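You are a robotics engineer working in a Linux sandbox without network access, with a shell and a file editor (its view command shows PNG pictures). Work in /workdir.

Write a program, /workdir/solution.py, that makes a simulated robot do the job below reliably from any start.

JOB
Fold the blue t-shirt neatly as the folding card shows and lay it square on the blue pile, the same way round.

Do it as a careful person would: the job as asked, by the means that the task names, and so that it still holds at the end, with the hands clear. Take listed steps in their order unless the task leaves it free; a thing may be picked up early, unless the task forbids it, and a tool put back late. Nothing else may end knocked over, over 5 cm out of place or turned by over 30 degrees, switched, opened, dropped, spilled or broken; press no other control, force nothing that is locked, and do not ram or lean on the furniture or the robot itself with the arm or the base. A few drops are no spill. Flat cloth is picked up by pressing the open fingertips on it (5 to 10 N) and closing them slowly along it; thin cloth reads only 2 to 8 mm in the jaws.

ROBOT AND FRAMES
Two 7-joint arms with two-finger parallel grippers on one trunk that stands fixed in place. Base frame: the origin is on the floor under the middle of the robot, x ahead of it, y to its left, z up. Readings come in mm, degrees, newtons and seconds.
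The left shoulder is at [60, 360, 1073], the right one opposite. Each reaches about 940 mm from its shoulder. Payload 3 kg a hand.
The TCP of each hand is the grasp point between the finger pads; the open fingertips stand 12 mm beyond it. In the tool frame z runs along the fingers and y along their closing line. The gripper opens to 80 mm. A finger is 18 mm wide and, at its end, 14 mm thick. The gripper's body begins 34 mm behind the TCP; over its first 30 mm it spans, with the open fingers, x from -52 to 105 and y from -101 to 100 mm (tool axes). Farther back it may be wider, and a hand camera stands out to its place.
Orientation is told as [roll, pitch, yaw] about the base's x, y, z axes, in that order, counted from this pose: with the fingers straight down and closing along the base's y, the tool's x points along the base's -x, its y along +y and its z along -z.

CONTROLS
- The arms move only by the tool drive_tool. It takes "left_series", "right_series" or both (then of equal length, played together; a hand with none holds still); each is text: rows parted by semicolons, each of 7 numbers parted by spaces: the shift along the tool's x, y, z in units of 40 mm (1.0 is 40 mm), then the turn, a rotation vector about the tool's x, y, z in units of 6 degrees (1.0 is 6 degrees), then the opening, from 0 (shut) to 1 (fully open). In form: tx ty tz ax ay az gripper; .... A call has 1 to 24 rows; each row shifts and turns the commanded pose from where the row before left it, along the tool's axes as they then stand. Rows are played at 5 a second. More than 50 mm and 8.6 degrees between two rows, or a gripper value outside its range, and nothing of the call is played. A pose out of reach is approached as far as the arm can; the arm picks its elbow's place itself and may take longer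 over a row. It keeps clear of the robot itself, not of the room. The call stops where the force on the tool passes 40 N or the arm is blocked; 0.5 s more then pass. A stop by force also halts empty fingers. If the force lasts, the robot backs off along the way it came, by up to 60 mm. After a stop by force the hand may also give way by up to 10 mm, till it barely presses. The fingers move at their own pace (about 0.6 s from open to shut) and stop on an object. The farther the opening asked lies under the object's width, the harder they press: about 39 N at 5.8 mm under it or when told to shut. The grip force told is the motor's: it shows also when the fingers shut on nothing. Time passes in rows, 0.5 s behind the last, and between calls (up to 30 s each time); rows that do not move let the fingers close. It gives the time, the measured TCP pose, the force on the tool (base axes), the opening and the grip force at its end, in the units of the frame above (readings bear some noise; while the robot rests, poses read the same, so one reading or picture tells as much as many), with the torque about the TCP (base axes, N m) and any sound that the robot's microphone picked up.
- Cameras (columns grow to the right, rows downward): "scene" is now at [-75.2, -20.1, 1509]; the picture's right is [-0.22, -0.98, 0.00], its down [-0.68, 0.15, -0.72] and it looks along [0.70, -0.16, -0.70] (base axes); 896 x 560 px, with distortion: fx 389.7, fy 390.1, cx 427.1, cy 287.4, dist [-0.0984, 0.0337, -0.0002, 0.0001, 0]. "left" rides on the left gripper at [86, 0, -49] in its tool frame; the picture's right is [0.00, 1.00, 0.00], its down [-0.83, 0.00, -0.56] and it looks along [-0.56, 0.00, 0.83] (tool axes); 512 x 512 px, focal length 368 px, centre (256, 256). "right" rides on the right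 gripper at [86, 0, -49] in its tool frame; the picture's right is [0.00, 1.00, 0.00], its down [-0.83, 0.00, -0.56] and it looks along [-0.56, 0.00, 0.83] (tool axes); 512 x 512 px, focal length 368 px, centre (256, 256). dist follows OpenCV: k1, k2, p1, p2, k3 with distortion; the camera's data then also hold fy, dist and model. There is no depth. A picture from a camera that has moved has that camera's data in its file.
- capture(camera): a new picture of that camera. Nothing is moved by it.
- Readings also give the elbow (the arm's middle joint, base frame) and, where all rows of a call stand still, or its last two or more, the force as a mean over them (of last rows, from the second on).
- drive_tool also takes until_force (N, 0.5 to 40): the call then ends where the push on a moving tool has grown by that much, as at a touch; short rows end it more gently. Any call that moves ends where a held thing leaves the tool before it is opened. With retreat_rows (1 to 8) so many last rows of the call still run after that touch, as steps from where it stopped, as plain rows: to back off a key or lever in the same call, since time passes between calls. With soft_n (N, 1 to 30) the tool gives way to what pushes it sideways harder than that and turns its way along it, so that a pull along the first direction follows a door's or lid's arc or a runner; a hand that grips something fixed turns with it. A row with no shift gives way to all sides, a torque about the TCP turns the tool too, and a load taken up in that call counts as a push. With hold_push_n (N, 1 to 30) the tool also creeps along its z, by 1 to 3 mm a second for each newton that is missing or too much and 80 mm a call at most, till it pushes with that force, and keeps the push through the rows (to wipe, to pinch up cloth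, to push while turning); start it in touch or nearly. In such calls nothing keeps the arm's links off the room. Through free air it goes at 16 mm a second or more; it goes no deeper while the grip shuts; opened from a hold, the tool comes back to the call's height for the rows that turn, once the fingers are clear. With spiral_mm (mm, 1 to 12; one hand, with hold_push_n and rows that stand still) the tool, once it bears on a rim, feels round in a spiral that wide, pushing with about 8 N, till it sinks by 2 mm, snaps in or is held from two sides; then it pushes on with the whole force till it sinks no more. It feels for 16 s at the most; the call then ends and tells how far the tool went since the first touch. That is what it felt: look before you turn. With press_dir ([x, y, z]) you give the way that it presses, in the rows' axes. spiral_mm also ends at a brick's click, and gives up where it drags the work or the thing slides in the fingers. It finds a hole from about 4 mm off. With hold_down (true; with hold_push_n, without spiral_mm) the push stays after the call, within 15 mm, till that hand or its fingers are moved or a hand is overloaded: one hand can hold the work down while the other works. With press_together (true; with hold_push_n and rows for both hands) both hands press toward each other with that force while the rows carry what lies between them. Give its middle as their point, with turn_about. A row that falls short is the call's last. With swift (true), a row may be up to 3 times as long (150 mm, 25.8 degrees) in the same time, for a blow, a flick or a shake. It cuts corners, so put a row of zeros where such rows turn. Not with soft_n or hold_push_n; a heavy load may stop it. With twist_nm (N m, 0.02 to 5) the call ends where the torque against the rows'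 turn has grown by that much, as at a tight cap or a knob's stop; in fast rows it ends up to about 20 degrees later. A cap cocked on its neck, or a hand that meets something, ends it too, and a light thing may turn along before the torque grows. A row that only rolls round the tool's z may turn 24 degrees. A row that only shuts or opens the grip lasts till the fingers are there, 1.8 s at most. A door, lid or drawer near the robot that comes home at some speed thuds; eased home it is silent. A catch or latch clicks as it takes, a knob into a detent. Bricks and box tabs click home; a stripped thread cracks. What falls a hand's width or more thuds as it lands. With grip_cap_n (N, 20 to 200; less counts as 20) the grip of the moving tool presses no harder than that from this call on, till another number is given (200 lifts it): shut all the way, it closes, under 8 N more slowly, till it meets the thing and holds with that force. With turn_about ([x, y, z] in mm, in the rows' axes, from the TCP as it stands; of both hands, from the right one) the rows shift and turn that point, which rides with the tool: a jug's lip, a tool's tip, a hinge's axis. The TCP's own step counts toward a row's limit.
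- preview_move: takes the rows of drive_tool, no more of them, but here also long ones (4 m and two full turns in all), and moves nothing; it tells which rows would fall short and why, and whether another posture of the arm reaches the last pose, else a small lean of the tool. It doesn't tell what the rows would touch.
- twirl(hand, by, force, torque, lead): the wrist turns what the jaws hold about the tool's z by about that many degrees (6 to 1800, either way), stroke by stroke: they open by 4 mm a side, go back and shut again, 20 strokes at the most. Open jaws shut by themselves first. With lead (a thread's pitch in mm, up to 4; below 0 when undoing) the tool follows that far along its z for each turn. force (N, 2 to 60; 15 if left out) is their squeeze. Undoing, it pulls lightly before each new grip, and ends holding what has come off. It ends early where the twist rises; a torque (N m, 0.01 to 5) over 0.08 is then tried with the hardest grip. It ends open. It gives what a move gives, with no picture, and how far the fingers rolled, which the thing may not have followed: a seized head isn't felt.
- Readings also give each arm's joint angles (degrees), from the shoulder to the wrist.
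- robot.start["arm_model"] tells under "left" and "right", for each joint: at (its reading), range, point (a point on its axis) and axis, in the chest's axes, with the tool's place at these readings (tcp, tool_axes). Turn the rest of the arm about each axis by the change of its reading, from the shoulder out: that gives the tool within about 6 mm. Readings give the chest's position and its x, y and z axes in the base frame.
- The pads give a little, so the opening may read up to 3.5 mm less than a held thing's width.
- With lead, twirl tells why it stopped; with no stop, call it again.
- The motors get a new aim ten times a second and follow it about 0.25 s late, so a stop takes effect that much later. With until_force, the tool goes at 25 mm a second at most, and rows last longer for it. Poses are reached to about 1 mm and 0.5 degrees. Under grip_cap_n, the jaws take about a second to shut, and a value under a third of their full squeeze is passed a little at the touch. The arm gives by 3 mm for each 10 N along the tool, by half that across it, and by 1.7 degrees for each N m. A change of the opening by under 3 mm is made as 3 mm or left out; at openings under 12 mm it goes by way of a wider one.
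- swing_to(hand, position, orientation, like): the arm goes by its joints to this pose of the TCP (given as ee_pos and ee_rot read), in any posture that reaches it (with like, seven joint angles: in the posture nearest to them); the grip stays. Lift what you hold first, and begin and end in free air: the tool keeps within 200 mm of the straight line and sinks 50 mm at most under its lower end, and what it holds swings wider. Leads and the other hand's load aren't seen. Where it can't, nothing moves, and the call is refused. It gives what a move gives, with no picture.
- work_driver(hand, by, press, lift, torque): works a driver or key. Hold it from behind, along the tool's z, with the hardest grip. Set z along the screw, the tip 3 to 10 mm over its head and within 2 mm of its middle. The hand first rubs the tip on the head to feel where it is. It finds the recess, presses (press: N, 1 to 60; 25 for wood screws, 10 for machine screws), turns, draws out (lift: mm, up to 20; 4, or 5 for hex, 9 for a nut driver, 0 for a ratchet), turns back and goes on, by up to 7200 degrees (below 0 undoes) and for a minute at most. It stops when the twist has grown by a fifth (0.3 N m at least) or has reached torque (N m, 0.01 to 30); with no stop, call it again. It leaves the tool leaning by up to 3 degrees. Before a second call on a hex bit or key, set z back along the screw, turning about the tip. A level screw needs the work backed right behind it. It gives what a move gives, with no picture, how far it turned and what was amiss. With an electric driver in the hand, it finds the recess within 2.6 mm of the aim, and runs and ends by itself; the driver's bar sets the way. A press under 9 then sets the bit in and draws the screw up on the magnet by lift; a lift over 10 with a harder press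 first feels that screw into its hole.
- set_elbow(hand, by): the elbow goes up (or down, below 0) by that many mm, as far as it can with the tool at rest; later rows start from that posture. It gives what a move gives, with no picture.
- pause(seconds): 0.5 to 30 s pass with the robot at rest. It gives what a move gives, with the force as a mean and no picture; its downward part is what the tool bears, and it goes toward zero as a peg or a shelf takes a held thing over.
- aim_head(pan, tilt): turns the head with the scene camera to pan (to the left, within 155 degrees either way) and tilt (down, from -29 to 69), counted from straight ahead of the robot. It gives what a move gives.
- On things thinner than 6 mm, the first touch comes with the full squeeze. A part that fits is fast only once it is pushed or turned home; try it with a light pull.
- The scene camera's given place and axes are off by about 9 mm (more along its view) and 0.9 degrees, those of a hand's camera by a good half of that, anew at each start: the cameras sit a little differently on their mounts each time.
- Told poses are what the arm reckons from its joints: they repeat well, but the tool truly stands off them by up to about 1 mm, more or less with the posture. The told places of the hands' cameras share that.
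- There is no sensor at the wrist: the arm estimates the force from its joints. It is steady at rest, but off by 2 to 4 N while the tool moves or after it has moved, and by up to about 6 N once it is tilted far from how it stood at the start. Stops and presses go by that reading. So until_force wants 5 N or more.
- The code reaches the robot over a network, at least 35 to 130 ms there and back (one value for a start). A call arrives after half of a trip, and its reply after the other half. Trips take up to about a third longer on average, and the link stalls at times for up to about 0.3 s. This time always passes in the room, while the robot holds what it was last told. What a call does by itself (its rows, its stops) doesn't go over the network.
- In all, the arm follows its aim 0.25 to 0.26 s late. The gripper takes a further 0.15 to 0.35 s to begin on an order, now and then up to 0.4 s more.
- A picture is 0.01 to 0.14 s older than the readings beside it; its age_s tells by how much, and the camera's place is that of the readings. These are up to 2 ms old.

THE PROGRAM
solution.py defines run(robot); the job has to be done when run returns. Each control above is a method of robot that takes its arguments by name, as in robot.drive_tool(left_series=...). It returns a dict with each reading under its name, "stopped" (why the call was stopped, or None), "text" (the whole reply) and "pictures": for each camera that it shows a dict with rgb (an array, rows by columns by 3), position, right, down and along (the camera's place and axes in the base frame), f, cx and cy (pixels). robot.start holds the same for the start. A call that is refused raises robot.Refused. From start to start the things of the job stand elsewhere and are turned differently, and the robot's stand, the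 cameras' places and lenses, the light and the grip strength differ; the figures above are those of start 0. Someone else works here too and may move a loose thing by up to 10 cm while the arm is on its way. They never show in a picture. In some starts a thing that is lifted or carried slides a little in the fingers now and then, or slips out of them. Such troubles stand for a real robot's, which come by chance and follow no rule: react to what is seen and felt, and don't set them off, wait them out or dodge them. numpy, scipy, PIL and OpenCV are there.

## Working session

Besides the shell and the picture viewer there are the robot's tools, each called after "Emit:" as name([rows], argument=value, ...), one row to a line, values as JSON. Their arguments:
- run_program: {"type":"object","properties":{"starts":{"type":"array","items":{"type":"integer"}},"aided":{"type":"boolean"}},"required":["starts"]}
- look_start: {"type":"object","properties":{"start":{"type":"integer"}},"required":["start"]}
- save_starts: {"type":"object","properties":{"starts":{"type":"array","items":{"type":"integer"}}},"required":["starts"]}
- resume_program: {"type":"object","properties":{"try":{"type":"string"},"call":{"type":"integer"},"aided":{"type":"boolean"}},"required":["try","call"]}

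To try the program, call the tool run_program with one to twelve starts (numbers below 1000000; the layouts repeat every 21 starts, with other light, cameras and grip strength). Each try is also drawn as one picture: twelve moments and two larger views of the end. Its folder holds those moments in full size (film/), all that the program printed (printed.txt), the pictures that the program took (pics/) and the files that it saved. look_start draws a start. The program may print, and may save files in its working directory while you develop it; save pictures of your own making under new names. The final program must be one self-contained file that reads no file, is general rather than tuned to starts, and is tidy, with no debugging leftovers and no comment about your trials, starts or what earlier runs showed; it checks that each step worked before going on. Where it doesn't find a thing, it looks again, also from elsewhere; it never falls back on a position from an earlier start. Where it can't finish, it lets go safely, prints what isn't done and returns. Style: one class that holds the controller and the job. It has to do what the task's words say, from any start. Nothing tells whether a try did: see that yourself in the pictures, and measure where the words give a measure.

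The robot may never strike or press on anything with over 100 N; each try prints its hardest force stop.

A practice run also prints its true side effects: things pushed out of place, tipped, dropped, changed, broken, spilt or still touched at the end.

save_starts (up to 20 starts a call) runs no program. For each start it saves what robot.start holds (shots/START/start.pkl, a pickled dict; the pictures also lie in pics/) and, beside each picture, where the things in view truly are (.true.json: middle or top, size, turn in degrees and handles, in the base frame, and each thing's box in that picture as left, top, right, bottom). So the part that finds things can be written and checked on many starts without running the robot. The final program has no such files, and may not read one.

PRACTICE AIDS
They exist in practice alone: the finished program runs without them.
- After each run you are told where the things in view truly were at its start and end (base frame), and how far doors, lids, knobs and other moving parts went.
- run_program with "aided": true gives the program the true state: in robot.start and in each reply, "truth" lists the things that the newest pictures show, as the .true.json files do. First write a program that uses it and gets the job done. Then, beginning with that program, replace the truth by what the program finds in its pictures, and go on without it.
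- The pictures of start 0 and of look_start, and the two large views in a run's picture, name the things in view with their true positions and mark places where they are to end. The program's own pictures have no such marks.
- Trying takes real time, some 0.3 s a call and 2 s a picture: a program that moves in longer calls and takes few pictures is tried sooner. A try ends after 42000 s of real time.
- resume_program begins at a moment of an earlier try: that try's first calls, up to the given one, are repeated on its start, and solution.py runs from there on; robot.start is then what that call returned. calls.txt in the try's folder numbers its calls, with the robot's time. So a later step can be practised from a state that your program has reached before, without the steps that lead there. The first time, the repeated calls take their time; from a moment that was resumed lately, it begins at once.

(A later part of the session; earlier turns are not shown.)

View /workdir/pics/a.jpg

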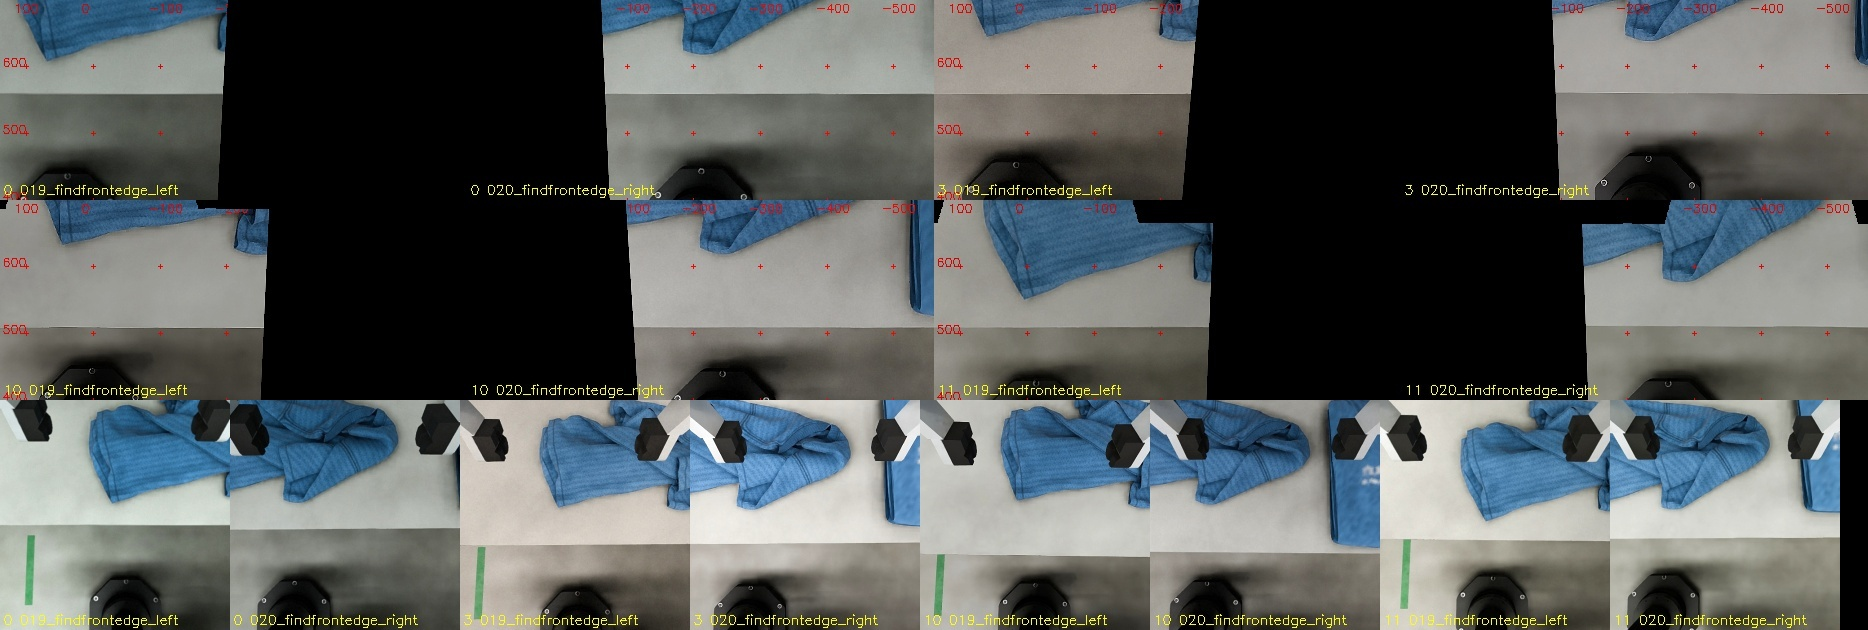

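```bash
cd /workdir; ls dev
```

```text
base.py
c1.py
c2.py
c3.py
c4.py
c5.py
cal.py
chain.py
e1.py
e2.py
e3.py
e4.py
e5.py
e6.py
fix010.pkl
g.py
hook.py
kin.py
l.sh
mk.sh
r1.py
r2.py
r3.py
r4.py
r5.py
r6.py
r7.py
s.py
sol.py
sol_017.py
sol_020.py
st.py
t1.py
tl.py
v.py
```

```bash
cd /workdir; sed -n 1,380p dev/sol.py
```

```text
"""Fold the blue t-shirt as the card shows and lay it on the blue pile.

Base frame, millimetres and degrees. The shirt is worked on lying along the
table's front edge, hem to the left and collar to the right, because only a
strip of the table is within reach.
"""
import cv2
import numpy as np
from scipy.optimize import least_squares
from scipy.spatial.transform import Rotation

HANDS = ("left", "right")
SIDE = {"left": 1, "right": -1}
UP = np.array([0.0, 0.0, 1.0])
FINGERTIP = 12.0
CAMERA_IN_TOOL = np.array([86.0, 0.0, -49.0])
CAMERA_AXIS = np.array([-0.5617, 0.0, 0.8274])
SHOULDER = np.array([60.0, 360.0, 1073.0])
WRIST_BACK, WRIST_ASIDE, WRIST_REACH = 207.0, 88.0, 708.0


class ShirtFolder:
    class Failed(Exception):
        """A step did not work out."""

    def __init__(self, robot):
        self.robot = robot
        self.state = dict(robot.start)
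        self.aim = {h: self.measured(h) for h in HANDS}
        self.opening = {h: 1.0 for h in HANDS}
        self.mount = {h: np.zeros(6) for h in HANDS}
        self.table = 740.0
        self.p = {}

    def note(self, tag):
        pass

    # ------------------------------------------------------------ geometry

    @staticmethod
    def heading(azimuth):
        a = np.radians(azimuth)
        return np.array([np.cos(a), np.sin(a), 0.0])

    @staticmethod
    def azimuth(v):
        return float(np.degrees(np.arctan2(v[1], v[0])))

    def attitude(self, yaw, lean=0.0, toward=0.0):
        """Fingers down, turned by yaw, then leant toward an azimuth."""
        tilt = Rotation.from_rotvec(lean * self.heading(toward - 90), degrees=True)
        return (tilt * Rotation.from_euler("z", yaw, degrees=True)).as_matrix() @ np.diag([-1.0, 1, -1])

    def at(self, xy, height):
        return np.array([xy[0], xy[1], self.table + height])

    @staticmethod
    def overreach(hand, position, axes):
        """By how much the wrist would be too far from the shoulder."""
        arm = position - WRIST_BACK * axes[:, 2] - SHOULDER * [1, SIDE[hand], 1]
        along = arm @ axes[:, 2]
        aside = np.sqrt(arm @ arm - along ** 2) - WRIST_ASIDE
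        return np.hypot(along, aside) - WRIST_REACH

    def within_reach(self, hand, position, axes, toward=None, most=80, spare=0.0):
        """The axes, leant no further toward an azimuth (outward if None) than the reach calls for."""
        if toward is None:
            toward = self.azimuth(position - SHOULDER * [1, SIDE[hand], 1])
        degree = Rotation.from_rotvec(self.heading(toward - 90), degrees=True).as_matrix()
        for _ in range(most):
            miss = self.overreach(hand, position, axes)
            if miss <= -spare or self.overreach(hand, position, degree @ axes) > miss:
                break
            axes = degree @ axes
        return axes

    def pose(self, hand, position, yaw, lean=0.0, toward=None, most=80, spare=5.0):
        position = np.asarray(position, float)
        if toward is None:
            toward = self.azimuth(position - SHOULDER * [1, SIDE[hand], 1])
        return position, self.within_reach(hand, position, self.attitude(yaw, lean, toward), toward, int(most - lean), spare)

    # -------------------------------------------------------------- motion

    def measured(self, hand):
        turn = Rotation.from_euler("xyz", self.state[hand + "_ee_rot"], degrees=True)
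        return np.array(self.state[hand + "_ee_pos"], float), turn.as_matrix() @ np.diag([-1.0, 1, -1])

    def width(self, hand):
        return self.state[hand + "_grip_width"]

    def play(self, rows, **options):
        """Drive through rows of (position, axes, opening); tell whether all were reached."""
        count = len(next(iter(rows.values())))
        for first in range(0, count, 24):
            series = {}
            for hand, poses in rows.items():
                position, axes = self.aim[hand]
                text = []
                for to, to_axes, opening in poses[first:first + 24]:
                    shift = axes.T @ (to - position) / 40
                    turn = Rotation.from_matrix(axes.T @ to_axes).as_rotvec(degrees=True) / 6
                    text.append(" ".join(f"{v:.4f}" for v in (*shift, *turn, opening)))
                    position, axes = to, to_axes
                series[hand + "_series"] = "; ".join(text)
                self.aim[hand], self.opening[hand] = (position, axes), opening
            self.state.update(self.robot.drive_tool(**series, **options))
            reached = not self.state["stopped"]
            for hand in rows:
                position, axes = self.measured(hand)
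                off = np.linalg.norm(position - self.aim[hand][0])
                twist = np.degrees(Rotation.from_matrix(axes.T @ self.aim[hand][1]).magnitude())
                if off > 6 or twist > 2.5 or self.state["stopped"] or "hold_push_n" in options:
                    self.aim[hand] = position, axes
                reached &= off < 12 and twist < 6
            if not reached:
                return False
        return True

    def leg(self, start, goal, step, turn):
        """Rows that take the hands straight from one set of poses to the next."""
        for count in range(1, 200):
            rows, fine = {}, True
            for h, (position, axes, opening) in goal.items():
                spin = Rotation.from_matrix(start[h][1].T @ axes).as_rotvec()
                rows[h] = []
                last = start[h]
                for t in np.arange(1, count + 1) / count:
                    p = start[h][0] + (position - start[h][0]) * t
                    a = self.within_reach(h, p, start[h][1] @ Rotation.from_rotvec(spin * t).as_matrix(), spare=-8)
                    fine &= np.linalg.norm(p - last[0]) <= step
                    fine &= np.degrees(Rotation.from_matrix(last[1].T @ a).magnitude()) <= turn
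                    last = p, a, opening
                    rows[h].append(last)
            if fine:
                return rows
        raise self.Failed("a move could not be planned")

    def move(self, step=120.0, turn=22.0, **ways):
        """Take the hands together through waypoints (position, axes, opening); what is left out stays."""
        options = {k: ways.pop(k) for k in list(ways) if k not in HANDS}
        ways = {h: w if isinstance(w, list) else [w] for h, w in ways.items()}
        rows = {h: [(*self.aim[h], self.opening[h])] for h in ways}
        for i in range(max(map(len, ways.values()))):
            now = {h: rows[h][-1] for h in ways}
            points = {h: (*way[min(i, len(way) - 1)], None, None, None) for h, way in ways.items()}
            goal = {h: [old if new is None else np.asarray(new, float) for old, new in zip(now[h], points[h])]
                    for h in ways}
            for h, more in self.leg(now, goal, step, turn).items():
                rows[h] += more
        if step > 49 or turn > 8.5:
            options["swift"] = True
        return self.play({h: r[1:] for h, r in rows.items()}, **options)

    def relax(self, hand):
        """Bring an elbow that has wandered aside back up."""
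        if abs(self.state[hand + "_joint angles"][2]) > 24:
            try:
                self.state.update(self.robot.swing_to(
                    hand=hand, position=list(self.state[hand + "_ee_pos"]),
                    orientation=list(self.state[hand + "_ee_rot"]), like=[0, 20, 0, 90, 0, 80, 0]))
            except self.robot.Refused:
                return
            self.aim[hand] = self.measured(hand)

    def pinch(self, grips, thickness, opening, second=None):
        """Press the open fingertips on the cloth at the given poses and close them along it."""
        if second:
            self.move(**{h: (p + 55 * UP + (0, 230 * SIDE[h] * (h == second), 0), axes, opening) for h, (p, axes) in grips.items()})
        self.move(step=49 if second else 120, **{h: [(p + 45 * UP, axes, opening), (p + (thickness - 2) * UP,)]
                                                 for h, (p, axes) in grips.items()})
        self.note("over")
        self.play({h: [(*self.aim[h], opening)] * 2 for h in grips}, hold_push_n=6)
        self.note("pressed")
        self.play({h: [(*self.aim[h], 0.0)] for h in grips}, hold_push_n=6)
        self.note("pinched")

    def let_go(self, outward, sweep=40.0):
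        """Open, stroke the edge that stood in the jaws flat toward an azimuth, and rise."""
        way = ((0, 0), (sweep / 2, 0), (sweep, 2), (sweep + 10, 24), (sweep + 10, 70), (sweep + 10, 115))
        self.move(step=49, turn=8, **{h: [(self.aim[h][0] + s * self.heading(a) + z * UP, None, 0.3) for s, z in way]
                                      for h, a in outward.items()})

    # -------------------------------------------------------------- vision

    @staticmethod
    def shifted(picture, mount):
        """The picture with its camera moved and turned in its own axes."""
        axes = np.array([picture["right"], picture["down"], picture["along"]], float)
        right, down, along = Rotation.from_rotvec(mount[3:], degrees=True).as_matrix() @ axes
        return {**picture, "position": picture["position"] + mount[:3] @ axes,
                "right": right, "down": down, "along": along}

    @staticmethod
    def project(picture, points):
        d = np.asarray(points, float) - picture["position"]
        depth = np.maximum(d @ picture["along"], 1e-3)
        x = np.clip(d @ picture["right"] / depth, -2, 2)
        y = np.clip(d @ picture["down"] / depth, -2, 2)
        k1, k2, p1, p2, k3 = picture.get("dist", np.zeros(5))
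        r2 = x * x + y * y
        radial = 1 + r2 * (k1 + r2 * (k2 + r2 * k3))
        u = x * radial + 2 * p1 * x * y + p2 * (r2 + 2 * x * x)
        v = y * radial + 2 * p2 * x * y + p1 * (r2 + 2 * y * y)
        return np.stack([picture["cx"] + picture["f"] * u,
                         picture["cy"] + picture.get("fy", picture["f"]) * v], -1).astype(np.float32)

    def look(self, camera):
        """A new picture, with its mount corrected and the part that fingers hide marked."""
        picture = self.robot.capture(camera=camera)["pictures"][camera]
        picture = self.shifted(picture, self.mount.get(camera, np.zeros(6)))
        free = np.ones(picture["rgb"].shape[:2], np.uint8)
        if camera in HANDS:
            position, axes = self.measured(camera)
            gap = self.width(camera) / 2
            for sign in (1, -1):
                box = [(x, sign * y, z) for x in (-14, 13) for y in (gap - 5, gap + 30) for z in (-30, 14)]
                corners = self.project(picture, position + np.array(box) @ axes.T)
                cv2.fillConvexPoly(free, cv2.convexHull(corners.astype(np.int32)), 0)
        picture["free"] = free
        return picture

    def camera_pose(self, hand, target, distance, axes):
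        """The tool pose whose camera looks at the target from that distance."""
        for _ in range(30):
            position = target - axes @ (distance * CAMERA_AXIS + CAMERA_IN_TOOL)
            axes = self.within_reach(hand, position, axes, most=2, spare=10)
        return position, axes

    @staticmethod
    def blueness(rgb):
        colour = cv2.GaussianBlur(rgb.astype(np.float32), (0, 0), 0.8)
        return (colour[..., 2] - colour[..., 0]) / (colour[..., 2] + colour[..., 0] + 25)

    def blue(self, picture):
        """Above 0 where the picture shows blue cloth, whatever the colour cast."""
        tone = self.blueness(picture["rgb"])
        light = picture["rgb"].sum(2, dtype=np.float32)
        ground = np.percentile(tone[light > np.percentile(light, 70)], 15)
        rich = tone[(tone > ground + 0.15) & (light > 100)]
        return tone - ground - (0.45 * (np.median(rich) - ground) if len(rich) > 300 else 0.2)

    @staticmethod
    def grid(centre, half, cell=1.0):
        """Points of a level plane; rows run along x, columns along y."""
        x = centre[0] + np.arange(-half[0], half[0], cell)
        y = centre[1] + np.arange(-half[1], half[1], cell)
        return np.stack([*np.meshgrid(x, y, indexing="ij"), np.full((len(x), len(y)), centre[2])], -1)

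    def outlines(self, pictures, centre, half, cell=1.0, least=15000):
        """Outlines of the blue things in a level plane, each spot judged from the steepest view."""
        plane = self.grid(centre, half, cell)
        best = np.zeros(plane.shape[:2], np.float32)
        mask = np.zeros(plane.shape[:2], np.uint8)
        for picture in pictures:
            pixels = self.project(picture, plane)
            ray = picture["position"] - plane
            steep = ray[..., 2] / np.linalg.norm(ray, axis=-1)
            steep *= cv2.remap(picture["free"], pixels, None, cv2.INTER_NEAREST)
            shown = cv2.remap(self.blue(picture), pixels, None, cv2.INTER_LINEAR, borderMode=cv2.BORDER_REPLICATE) > 0
            mask = np.where(steep > best, shown, mask).astype(np.uint8)
            best = np.maximum(best, steep)
        mask = cv2.morphologyEx(mask, cv2.MORPH_OPEN, np.ones((3, 3), np.uint8))
        found = cv2.findContours(mask, cv2.RETR_EXTERNAL, cv2.CHAIN_APPROX_NONE)[0]
        found = sorted(found, key=cv2.contourArea, reverse=True)
        return [plane[c[:, 0, 1], c[:, 0, 0], :2] for c in found if cv2.contourArea(c) * cell ** 2 > least]

    @staticmethod
    def area(outline):
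        return cv2.contourArea(outline.astype(np.float32))

    @staticmethod
    def middle(outline):
        m = cv2.moments(outline.astype(np.float32))
        return np.array([m["m10"], m["m01"]]) / m["m00"]

    def farthest(self, outline, azimuth):
        reach = outline @ self.heading(azimuth)[:2]
        return outline[reach > reach.max() - 1.5].mean(0)

    def box(self, outline, near):
        """The smallest rectangle round an outline: middle, azimuth (close to near), length, width."""
        turn = cv2.minAreaRect(outline.astype(np.float32))[2]
        turn = near + (turn - near + 45) % 90 - 45
        frame = np.array([self.heading(turn)[:2], self.heading(turn + 90)[:2]])
        local = outline @ frame.T
        return (local.max(0) + local.min(0)) / 2 @ frame, turn, *np.ptp(local, axis=0)

    def track(self, pictures, centre):
        """Pixels of the same bits of cloth in all pictures, NaN where one is not seen."""
        half, patch, search = 170, 14, 34
        plane = self.grid(centre, (half, half))
        maps = [self.project(p, plane) for p in pictures]
        views = []
        for picture, pixels in zip(pictures, maps):
            grey = cv2.remap(np.log(picture["rgb"].sum(2, dtype=np.float32) + 30), pixels, None, cv2.INTER_LINEAR)
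            grey = cv2.GaussianBlur(grey, (0, 0), 0.9)
            grey -= cv2.GaussianBlur(grey, (0, 0), 4)
            views.append(grey / np.sqrt(cv2.GaussianBlur(grey * grey, (0, 0), 5) + 1e-5))
        cloth = cv2.remap(self.blue(pictures[0]), maps[0], None, cv2.INTER_LINEAR) > 0
        edge = patch + search
        tracks = []
        for i in range(edge, 2 * half - edge, 8):
            for j in range(edge, 2 * half - edge, 8):
                if not cloth[i - 8:i + 9, j - 8:j + 9].all():
                    continue
                sample = views[0][i - patch:i + patch + 1, j - patch:j + patch + 1]
                seen = [maps[0][i, j]]
                for view, pixels in zip(views[1:], maps[1:]):
                    spot = self.match(view[i - edge:i + edge + 1, j - edge:j + edge + 1], sample)
                    if spot is None:
                        seen.append((np.nan, np.nan))
                    else:
                        (a, b), (da, db) = np.divmod(spot + (i - search, j - search), 1)
                        cell = pixels[int(a):int(a) + 2, int(b):int(b) + 2]
                        seen.append(np.einsum("a,b,abk->k", (1 - da, da), (1 - db, db), cell))
                tracks.append(seen)
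        tracks = np.array(tracks, float).reshape(-1, len(pictures), 2)
        return tracks[np.isfinite(tracks[..., 0]).sum(1) >= min(3, len(pictures))]

    @staticmethod
    def match(area, sample):
        """Where the sample lies in the area, if that is beyond doubt."""
        s = cv2.matchTemplate(area, sample, cv2.TM_CCOEFF_NORMED)
        a, b = np.unravel_index(s.argmax(), s.shape)
        if not (0 < a < len(s) - 1 and 0 < b < len(s) - 1) or s[a, b] < 0.45:
            return None
        best = s[a, b]
        da = (s[a + 1, b] - s[a - 1, b]) / (2 * (2 * best - s[a + 1, b] - s[a - 1, b]) + 1e-9)
        db = (s[a, b + 1] - s[a, b - 1]) / (2 * (2 * best - s[a, b + 1] - s[a, b - 1]) + 1e-9)
        s[max(a - 3, 0):a + 4, max(b - 3, 0):b + 4] = 0
        return np.array([a + da, b + db]) if s.max() < 0.8 * best else None

    @staticmethod
    def triangulate(pictures, tracks):
        """The points that the tracks show, and by how many pixels each sight misses its point."""
        seen = np.isfinite(tracks[..., 0])
        origins = np.array([p["position"] for p in pictures])
        rays = np.stack([np.c_[(np.nan_to_num(tracks[:, k]) - (p["cx"], p["cy"])) / p["f"], np.ones(len(tracks))]
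                         @ np.array([p["right"], p["down"], p["along"]]) for k, p in enumerate(pictures)], 1)
        rays /= np.linalg.norm(rays, axis=2, keepdims=True)
        across = (np.eye(3) - rays[..., :, None] * rays[..., None, :]) * seen[..., None, None]
        points = np.linalg.solve(across.sum(1), np.einsum("nkij,kj->ni", across, origins)[..., None])[..., 0]
        sight = points[:, None] - origins
        miss = np.einsum("nkij,nkj->nki", across, sight) / np.linalg.norm(sight, axis=2, keepdims=True)
        return points, miss[seen] * pictures[0]["f"]

    def fit_mount(self, pictures, centre):
        """The shift of a hand camera on its mount that makes its pictures agree."""
        tracks = self.track(pictures, centre)
        if len(tracks) < 20:
            return None

        def misses(mount):
            miss = self.triangulate([self.shifted(p, mount) for p in pictures], tracks)[1]
            soft = miss / (1 + (miss ** 2).sum(1, keepdims=True)) ** 0.4
            return np.r_[soft.ravel() / 0.7, mount / (5, 5, 5, 0.5, 0.5, 0.5)]

        return least_squares(misses, np.zeros(6)).x

    # ------------------------------------------------------ getting ready

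    def park(self):
        self.move(**{h: ((400, 620 * SIDE[h], 1100), self.attitude(0), 1.0) for h in HANDS})

    def survey(self):
        """Find the shirt and the pile roughly, from the head."""
        self.park()
        self.overview = self.look("scene")
        things = self.outlines([self.overview], self.at((750, -200), 20), (400, 950), 3.0, 25000)
        if len(things) < 2:
            raise self.Failed("the shirt and the pile were not both found")
        pile = max(things, key=lambda o: self.area(o) / np.prod(self.box(o, 0)[2:]))
        self.pile = self.box(pile, 0)
        self.heap = next(o for o in things if o is not pile)

    def calibrate(self):
        """Look at the shirt from several sides to learn how the hand cameras sit."""
        middle = self.middle(self.heap)
        spots = {h: self.at(middle + (-25, 170 * SIDE[h] + 20), 25) for h in HANDS}
```

```bash
cd /workdir; sed -n 380,720p dev/sol.py
```

```text
        spots = {h: self.at(middle + (-25, 170 * SIDE[h] + 20), 25) for h in HANDS}
        pictures = {h: [] for h in HANDS}
        views = ((0, -22, 270, (0, 0)), (-60, 0, 250, (0, 0)), (0, 10, 330, (0, 0)),
                 (0, -10, 220, (-50, 0)), (70, 0, 270, (-20, 0)))
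        for yaw, lean, distance, aside in views:
            self.move(**{h: [self.camera_pose(h, spots[h] + (*aside, 0), distance, self.attitude(yaw, lean)), ()]
                         for h in HANDS})
            for h in HANDS:
                pictures[h].append(self.look(h))
        for h in HANDS:
            mount = self.fit_mount(pictures[h], spots[h])
            if mount is None:
                raise self.Failed("the hand cameras could not be calibrated")
            self.mount[h] = mount

    def find_front_edge(self):
        """The table's front edge: the strongest straight step from dark to light near the robot."""
        y = self.middle(self.heap)[1]
        near = self.heap[:, 0].min()
        spots = {h: self.at((near, y + 190 * SIDE[h]), 0) for h in HANDS}
        self.move(**{h: [self.camera_pose(h, spots[h], 380, self.attitude(0, -30)), ()] for h in HANDS})
        pictures = [self.look(h) for h in HANDS]
        self.heap = self.outlines([*pictures, self.overview], self.at((near + 130, y), 12), (220, 340))[0]
        points = []
        for picture, spot in zip(pictures, spots.values()):
            plane = self.grid(spot - (90, 0, 0), (130, 150))
            pixels = self.project(picture, plane)
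            light = cv2.remap(np.log(picture["rgb"].sum(2, dtype=np.float32) + 30), pixels, None, cv2.INTER_LINEAR)
            cloth = cv2.remap(self.blue(picture), pixels, None, cv2.INTER_LINEAR) > 0
            light = cv2.GaussianBlur(light, (9, 3), 0)
            rise = (light[6:] - light[:-6]) * (cv2.dilate(cloth.astype(np.uint8), np.ones((13, 5)))[3:-3] == 0)
            points += [plane[3 + rise[:, j].argmax(), j, :2] for j in range(0, rise.shape[1], 5)]
        x, slope = self.line(points)
        self.edge = x + abs(slope) * 300

    def feel_table(self):
        spot = (self.edge + 90, self.heap[:, 1].max() + 150)
        self.move(left=[(self.at(spot, 160), self.attitude(0)), (self.at(spot, 40),)])
        self.move(left=(self.at(spot, -15),), step=5, turn=8, until_force=6)
        if not self.state["stopped"]:
            raise self.Failed("the table top was not felt")
        self.table = self.measured("left")[0][2] - FINGERTIP
        self.move(left=(self.at(spot, 160),))

    def find_pile(self):
        """Look straight down on the pile and measure its top."""
        axes = self.attitude(90, 22, -90)
        pictures = []
        for aside in (-70, 0):
            eye = self.at(self.pile[0] + (aside - 15, 0), 450)
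            self.move(right=[(eye - axes @ CAMERA_IN_TOOL, axes, 1.0), ()])
            pictures.insert(0, self.look("right"))
        centre = self.at(self.pile[0], 40)
        tracks = self.track(pictures, centre)
        centre[2] = np.median(self.triangulate(pictures, tracks)[0][:, 2]) if len(tracks) > 3 else centre[2]
        self.pile_face = centre[2]
        things = self.outlines(pictures[:1], centre, (270, 220), least=50000)
        if not things:
            raise self.Failed("the pile was not found")
        self.pile = self.box(things[0], 0)

    def view_shirt(self, height, y=(170, -230)):
        """The shirt's outline at that height over the table, from both hand cameras."""
        axes = self.attitude(0, -8)
        self.move(**{h: [(self.at((self.edge + 30, v), 440) - axes @ CAMERA_IN_TOOL, axes, 1.0), ()]
                     for h, v in zip(HANDS, y)})
        for h in HANDS:
            self.relax(h)
        self.pictures = [self.look(h) for h in HANDS]
        right = self.pile[0][1] + self.pile[3] / 2 + 25
        centre = self.at((self.edge + 220, (right + 480) / 2), height)
        things = self.outlines(self.pictures, centre, (320, (480 - right) / 2))
        if not things:
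            raise self.Failed("the shirt was not found")
        return things[0]

    # ------------------------------------------------------------- the job

    def level_grip(self, hand, xy, yaw, toward, lean=0):
        """Fingertips on the table at xy, leant about their closing line as far as the reach needs."""
        axes = self.pose(hand, self.at(xy, 20), yaw, lean, toward, most=20, spare=0)[1]
        fingers = axes[:, 2]
        return self.at(xy, 9 * np.hypot(*fingers[:2])) - FINGERTIP * fingers, axes

    @staticmethod
    def profile(outline, azimuth, step=5.0):
        """Points along the near (180) or far (0) side of an outline, from right to left."""
        sign = np.cos(np.radians(azimuth))
        y = np.arange(outline[:, 1].min() + step, outline[:, 1].max() - step, step)
        return np.array([(sign * (sign * outline[abs(outline[:, 1] - v) <= 3, 0]).max(), v) for v in y])

    @staticmethod
    def line(points):
        """x at y = 0 and the slope of the line that most of the points lie on."""
        x, y = np.transpose(points)
        return least_squares(lambda k: k[0] + k[1] * y - x, np.polyfit(y, x, 1)[::-1], loss="cauchy", f_scale=3).x

    def take_side(self):
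        """Pinch the hem corner and the cuff that belong to one side of the shirt."""
        near = self.profile(self.heap, 180)
        near = near[near[:, 1] < near[-1, 1] - 110]
        notch = np.argmax(near[4:, 0] - near[:-4, 0])
        turn = -np.degrees(np.arctan(self.line(near[notch + 6:])[1]))
        rough = self.farthest(self.heap[self.heap[:, 1] > near[-1, 1]], turn + 12), near[notch] + (0, 8)
        poses = (self.camera_pose("left", self.at(rough[0] - (25, 10), 10), 230, self.attitude(-70, 12, 70)),
                 self.camera_pose("right", self.at(rough[1] + (10, -10), 10), 230, self.attitude(0, -25)))
        self.move(**{h: [pose, ()] for h, pose in zip(HANDS, poses)})
        close = [self.outlines([self.look(h)], self.at(xy, z), (45, 45), least=500)
                 for h, xy, z in zip(HANDS, rough, (15, 10))]
        if not all(close):
            raise self.Failed("the hem corner and the cuff were not found")
        corner = self.farthest(close[0][0], turn + 12)
        cuff = self.farthest(close[1][0], turn + 135)
        self.found = corner, cuff, turn, rough
        across, inward, back, opening = self.p.get("hem", (0, 9, 22, 0.38))
        hem_xy = corner - (inward * self.heading(turn) + back * self.heading(turn + 90))[:2]
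        cuff_xy = cuff + (9 * self.heading(turn) - 17 * self.heading(turn + 90))[:2]
        yaw = turn - 15
        self.pinch({"left": self.level_grip("left", hem_xy, yaw + across - 90, yaw + across - 90),
                    "right": self.level_grip("right", cuff_xy, yaw, yaw)}, 10, opening)

    def side_pose(self, x, height, lean, y=0.0, nearer=0.0, rise=110.0):
        """Both hands on the shirt's side: the hem corner at that place, the cuff nearer and higher."""
        span = np.sqrt(self.p.get("span", 538) ** 2 - nearer ** 2 - rise ** 2)
        span = min(span, 527)
        left = self.at((x, self.hem_y + y), height)
        right = self.at((x - nearer, self.hem_y + y - span), height + rise)
        return {"left": self.pose("left", left, -90, lean, 0, spare=10),
                "right": self.pose("right", right, 90, lean, 0, spare=10)}

    def follow(self, poses, **options):
        return self.move(**{h: [pose[h] for pose in poses] for h in poses[0]}, **options)

    def spread(self):
        """Lift the shirt by its side and lay it face down, from the far side toward the robot."""
        self.hem_y = 250.0
        c = self.centre_x = max(self.edge + 120, 660)
        slide, tilt = self.p.get("slide", 30), self.p.get("tilt", 40)
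        first = {h: (self.aim[h][0] + 90 * UP,) for h in HANDS}
        half = {"left": self.pose("left", self.at((700, 190), 330), -80, 15),
                "right": self.pose("right", self.at((640, -250), 400), 50, 15)}
        hanging = self.side_pose(620, 755 - tilt, 45, -slide, 0, tilt)
        self.follow([first, half, hanging] + [hanging] * self.p.get("rest", 3), step=80)
        self.note("hanging")
        top, low = min(c + 230, 895), self.p.get("low", 550)
        way = [self.side_pose(620, 745 - (tilt + 110) / 2, 45, -slide, 0, (tilt + 110) / 2)]
        way += [self.side_pose(x, 635 + (low - 635) * t, 45 + 15 * t, -slide)
                for x, t in zip(top - np.array([250, 195, 130, 65, 0]), np.linspace(0, 1, 5))]
        way += [self.side_pose(top - 10, low - 50, 57, -slide), self.side_pose(top - 30, low - 100, 52, -slide)]
        rise = 85 + (685 - c) * 1.8
        for t in np.linspace(0.2, 1, 5):
            way.append(self.side_pose(top - 30 + (c - 100 - top) * t, low - 100 + (210 - low) * t, 50 - 40 * t,
                                      -slide * (1 - 0.7 * t), 50 * t ** 2, 110 + (rise - 110) * t))
        way += [self.side_pose(c - 178, 64, 4, 0, c - 178 - 395, rise), self.side_pose(c - 210, 42, 0, 0, c - 210 - 385, rise)]
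        self.follow(way, step=140)
        self.note("spread")

    def fold_near_side(self):
        x = self.centre_x - 140
        way = {h: [] for h in HANDS}
        for angle in (70, 105, 145, 180):
            c, s = np.cos(np.radians(angle)), np.sin(np.radians(angle))
            way["left"].append((self.at((x - 70 * c, self.hem_y), 24 + 45 * s), self.attitude(-90)))
            way["right"].append((self.at((x - 192 * c, self.hem_y - 525), 26 + 125 * s), self.attitude(90 + 35 * angle / 180)))
        self.move(step=70, **way)
        self.let_go({"left": 0, "right": 35})

    def side_line(self, outline, azimuth):
        return self.line(self.profile(outline, azimuth)[12:-3])

    def astride(self, hand, outline, outward, closing, opening):
        """Fingers astride the outline where it sticks out farthest that way, as far out as the hand reaches."""
        yaw = closing - 90 * SIDE[hand]
        for limit in np.arange(outline[:, 0].max(), outline[:, 0].min(), -2):
            xy = self.farthest(outline[outline[:, 0] <= limit], outward) - (40 * opening - 4) * self.heading(closing)[:2]
            grip = self.level_grip(hand, xy, yaw, yaw)
            if self.overreach(hand, grip[0] + 6 * UP, grip[1]) < 0:
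                return grip, xy, yaw
        raise self.Failed("the far side is out of reach")

    def flip(self, holds):
        """Carry edges over lines along y. Each hold is (place, yaw, x of the line, height at the end)."""
        way = {h: [] for h in holds}
        outward = {}
        for h, ((x, y), yaw, line, height) in holds.items():
            turn = -SIDE[h] * min(180 - 2 * abs(yaw), 100)
            outward[h] = yaw + turn + 270 * SIDE[h]
            for angle in (25, 55, 90, 125, 155, 180):
                c, s, t = np.cos(np.radians(angle)), np.sin(np.radians(angle)), angle / 180
                radius = x - line - self.p.get("loop", 12) * t
                point = self.at((line + radius * c, y), 20 + (height - 20) * t + 0.8 * radius * s)
                way[h].append(self.pose(h, point, yaw + turn * t))
        self.move(step=70, **way)
        self.note("flipped")
        self.let_go(outward, 26)

    def fold_far_side(self):
        outline = self.view_shirt(6)
        self.note("viewed")
        near = self.side_line(outline, 180)
        opening = self.p.get("far_open", 0.45)
        closing = self.p.get("closing", 55)
        found = {"left": self.astride("left", outline, 45, closing, opening),
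                 "right": self.astride("right", outline, -35, -closing, opening)}
        self.found = near, {h: f[1] for h, f in found.items()}
        self.pinch({h: f[0] for h, f in found.items()}, 10, opening)
        self.flip({h: (xy, yaw, near[0] + near[1] * xy[1] + self.p.get("width", 280), 30 - 4 * SIDE[h])
                   for h, (_, xy, yaw) in found.items()})

    def fold_far_sleeve(self):
        outline = self.view_shirt(8)
        self.note("viewed")
        near = self.side_line(outline, 180)
        line = near[0] + near[1] * outline[:, 1] + self.p.get("width", 280)
        out = outline[(outline[:, 0] > line) & (outline[:, 1] < outline[:, 1].max() - 300)]
        if not len(out) or (outline[:, 0] - line)[outline[:, 1] < outline[:, 1].max() - 300].max() < 18:
            return
        grip, xy, yaw = self.astride("right", out, -5, -self.p.get("cuff_closing", 35), 0.45)
        self.found = near, xy
        self.pinch({"right": grip}, 10, 0.45)
        self.flip({"right": (xy, yaw, near[0] + near[1] * xy[1] + self.p.get("width", 280) - self.p.get("pivot", 65), 38)})

    def end_pose(self, xs, y, height, aloft=1.0):
        """Both hands on an edge that runs along x, the near one leant back from under the far one's arm."""
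        poses = {}
        for h, x in xs.items():
            lean = (20 if x == min(xs.values()) else 0, -SIDE[h] * 14 * aloft)
            position = self.at((x, y), height)
            poses[h] = position, self.within_reach(h, position, self.attitude(0, np.hypot(*lean), self.azimuth(lean)), spare=5)
        return poses

    def take_end(self, outline, side, far_hand, thickness, opening):
        """Pinch both corners of the left (1) or right (-1) end; returns their x for each hand, and y."""
        end = side * (side * outline[:, 1]).max()
        part = outline[abs(outline[:, 1] - end + 85 * side) < 55]
        middle = (part[:, 0].min() + part[:, 0].max()) / 2
        near, far = np.median(part[part[:, 0] < middle, 0]), np.median(part[part[:, 0] > middle, 0])
        near_hand = HANDS[far_hand == "left"]
        xs = {near_hand: max(near + 16, self.edge + 10)}
        xs[far_hand] = max(far - 16, xs[near_hand] + 228)
        ys = {h: side * (side * outline[abs(outline[:, 0] - x) < 9, 1]).max() - side * (40 * opening - 4) for h, x in xs.items()}
        self.found = near, far, xs, ys
        grips = {h: self.level_grip(h, (xs[h], ys[h]), 0, 0, 20 * (h == near_hand)) for h in HANDS}
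        self.pinch(grips, thickness, opening, near_hand)
        return {h: xs[h] - 4 * (h == near_hand) for h in HANDS}, np.mean(list(ys.values()))

    def fold_hem(self):
        outline = self.view_shirt(8)
        self.note("viewed")
        xs, y = self.take_end(outline, 1, "left", 12, self.p.get("hem_open", 0.55))
        self.follow([self.end_pose(xs, y, 70, 0.4), self.end_pose(xs, y, 200), self.end_pose(xs, y, 365)], step=70)
        self.note("hem up")
        end = y - self.p.get("hem_travel", 300)
        way = ((y + 7, 290, 1), (y + 3, 215, 1), (y - 40, 195, 1), (y - 125, 150, 1), (end + 95, 95, 0.7), (end + 30, 55, 0.3), (end, 40, 0))
        self.follow([self.end_pose(xs, *point) for point in way], step=60)
        self.note("hem folded")
        self.let_go({h: -90 for h in HANDS}, 30)

    def turn_over(self):
        """Lift the packet by its fold and lay it down on its other face."""
        outline = self.view_shirt(14, (150, -150))
        self.note("viewed")
        xs, y = self.take_end(outline, 1, "left", 18, self.p.get("fold_open", 0.6))
        way = ((y, 65, 0.4), (y + 50, 140, 1), (345, 290, 1), (360, 330, 1), (365, 360, 1), (365, 385, 1), (365, 400, 1), (365, 400, 1))
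        self.follow([self.end_pose(xs, *point) for point in way], step=50)
        self.note("lifted")
        way = ((358, 392, 1), (335, 360, 1), (295, 315, 1), (170, 200, 1), (50, 100, 0.8), (-5, 55, 0.3), (-35, 34, 0))
        self.follow([self.end_pose(xs, *point) for point in way], step=60)
        self.note("laid")
        self.let_go({h: -90 for h in HANDS}, 30)

    def fetch_pile(self):
        """Press on the pile and slide it to where both hands reach over it."""
        self.move(left=((500, 450, 1100), self.attitude(0)), right=(None,))
        self.find_pile()
        self.home = self.pile
        start, goal = self.pile[0], np.array([max(self.edge + 70, 595), self.p.get("pile_y", -275)])
        top, spot = self.pile_face + FINGERTIP - self.table, start + (0, 30)
        self.move(right=[(self.at(spot, top + 70), self.attitude(45), 1.0), (self.at(spot, top + 20),)])
        self.move(right=(self.at(spot, top - 15),), step=5, turn=8, until_force=6)
        self.pile_top = self.measured("right")[0][2] - FINGERTIP
        self.play({"right": [(*self.aim["right"], 1.0)] * 2}, hold_push_n=self.p.get("press", 14))
        self.note("pressed")
        self.move(right=[(self.aim["right"][0] + (*(goal - start) * t, 0),) for t in (0.025, 1)], step=35, turn=8, hold_push_n=self.p.get("press", 14))
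        self.note("dragged")
        self.move(right=(self.aim["right"][0] + 100 * UP,))
        self.pile = goal, *self.pile[1:]
        self.find_pile()
        self.found = self.home, self.pile

    def lay_on_pile(self):
        outline = self.view_shirt(14, (290, -40))
        self.note("viewed")
        length = np.ptp(outline[:, 1])
        xs, y = self.take_end(outline, -1, "right", 18, self.p.get("fold_open", 0.6))
        self.follow([self.end_pose(xs, *point) for point in ((y, 70, 0.4), (y + 30, 200, 1), (y + 55, 310, 1.2), (y + 60, 385, 1.2))], step=45)
        self.note("lifted")
        centre, turn = self.pile[:2]
        along, half = self.heading(turn), (xs["right"] - xs["left"]) / 2
        centre = np.array([*centre, self.pile_top]) + self.heading(turn + 90) * self.p.get("aside", 0)

        def both(middle, swung, forward, inward):
            yaw = (turn - 90) * swung
            leans = {"left": (forward, -inward), "right": (forward * swung ** 2, inward)}
            return {h: self.pose(h, middle - SIDE[h] * half * self.heading(yaw), yaw, np.hypot(*lean), self.azimuth(lean))
                    for h, lean in leans.items()}

        start = self.at((xs["left"] + half, y + 60), 385)
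        over = centre + 410 * UP
        way = [both(start + (over - start) * (t, t, z), swung, 24, inward)
               for t, z, swung, inward in ((0, 0.1, 0.25, 18), (0, 0.4, 0.5, 18), (0.15, 1, 0.75, 16), (0.5, 1, 1, 14), (1, 1, 1, 10), (1, 1, 1, 10))]
        self.follow(way, step=45, turn=12)
        self.note("carried")
        way = [(s, 400 + (200 - s) / 20, 24 + s / 12) for s in range(40, 201, 40)] + [(192, 380, 40)]
        way += [(172 - 282 * t, 340 - 260 * t, 40 - 32 * t) for t in np.linspace(0, 1, 7)] + [(-150, 45, 4), (-172, 32, 0)]
        self.follow([both(centre + s * along + z * UP, 1, lean, z / 40) for s, z, lean in way], step=140)
        self.note("laid")
        self.let_go({h: turn + 180 for h in HANDS}, 30)

    def return_pile(self):
        """Push the pile back by its left side to where it was found."""
        self.move(left=((500, 450, 1100), self.attitude(0)), right=(self.aim["right"][0] + (120, 0, 120), self.attitude(0)))
        self.relax("right")
        centre, turn, _, width = self.pile
        way = np.array([*(self.home[0] - centre), 0])
        inward = -self.heading(turn + 90)
        axes = self.attitude(turn + 90, self.p.get("push_lean", 32), turn - 90)
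        tips = self.at(centre, 7.5) - (width / 2 + 6) * way / (way @ inward) - FINGERTIP * axes[:, 2]
        self.move(right=[(tips - 45 * inward + 130 * UP, axes, 1.0), (tips - 45 * inward + 25 * UP,)])
        self.note("beside")
        self.move(right=[(tips - 32 * inward + 3 * UP,), (tips - 22 * inward,), (tips - 8 * inward,), (tips + 10 * way / np.linalg.norm(way),), (tips + way,)], step=30, turn=8)
        self.note("pushed")
        self.move(right=[(tips + way - 35 * inward,), (tips + way - 45 * inward + 150 * UP,)])
        self.pile = self.home
```

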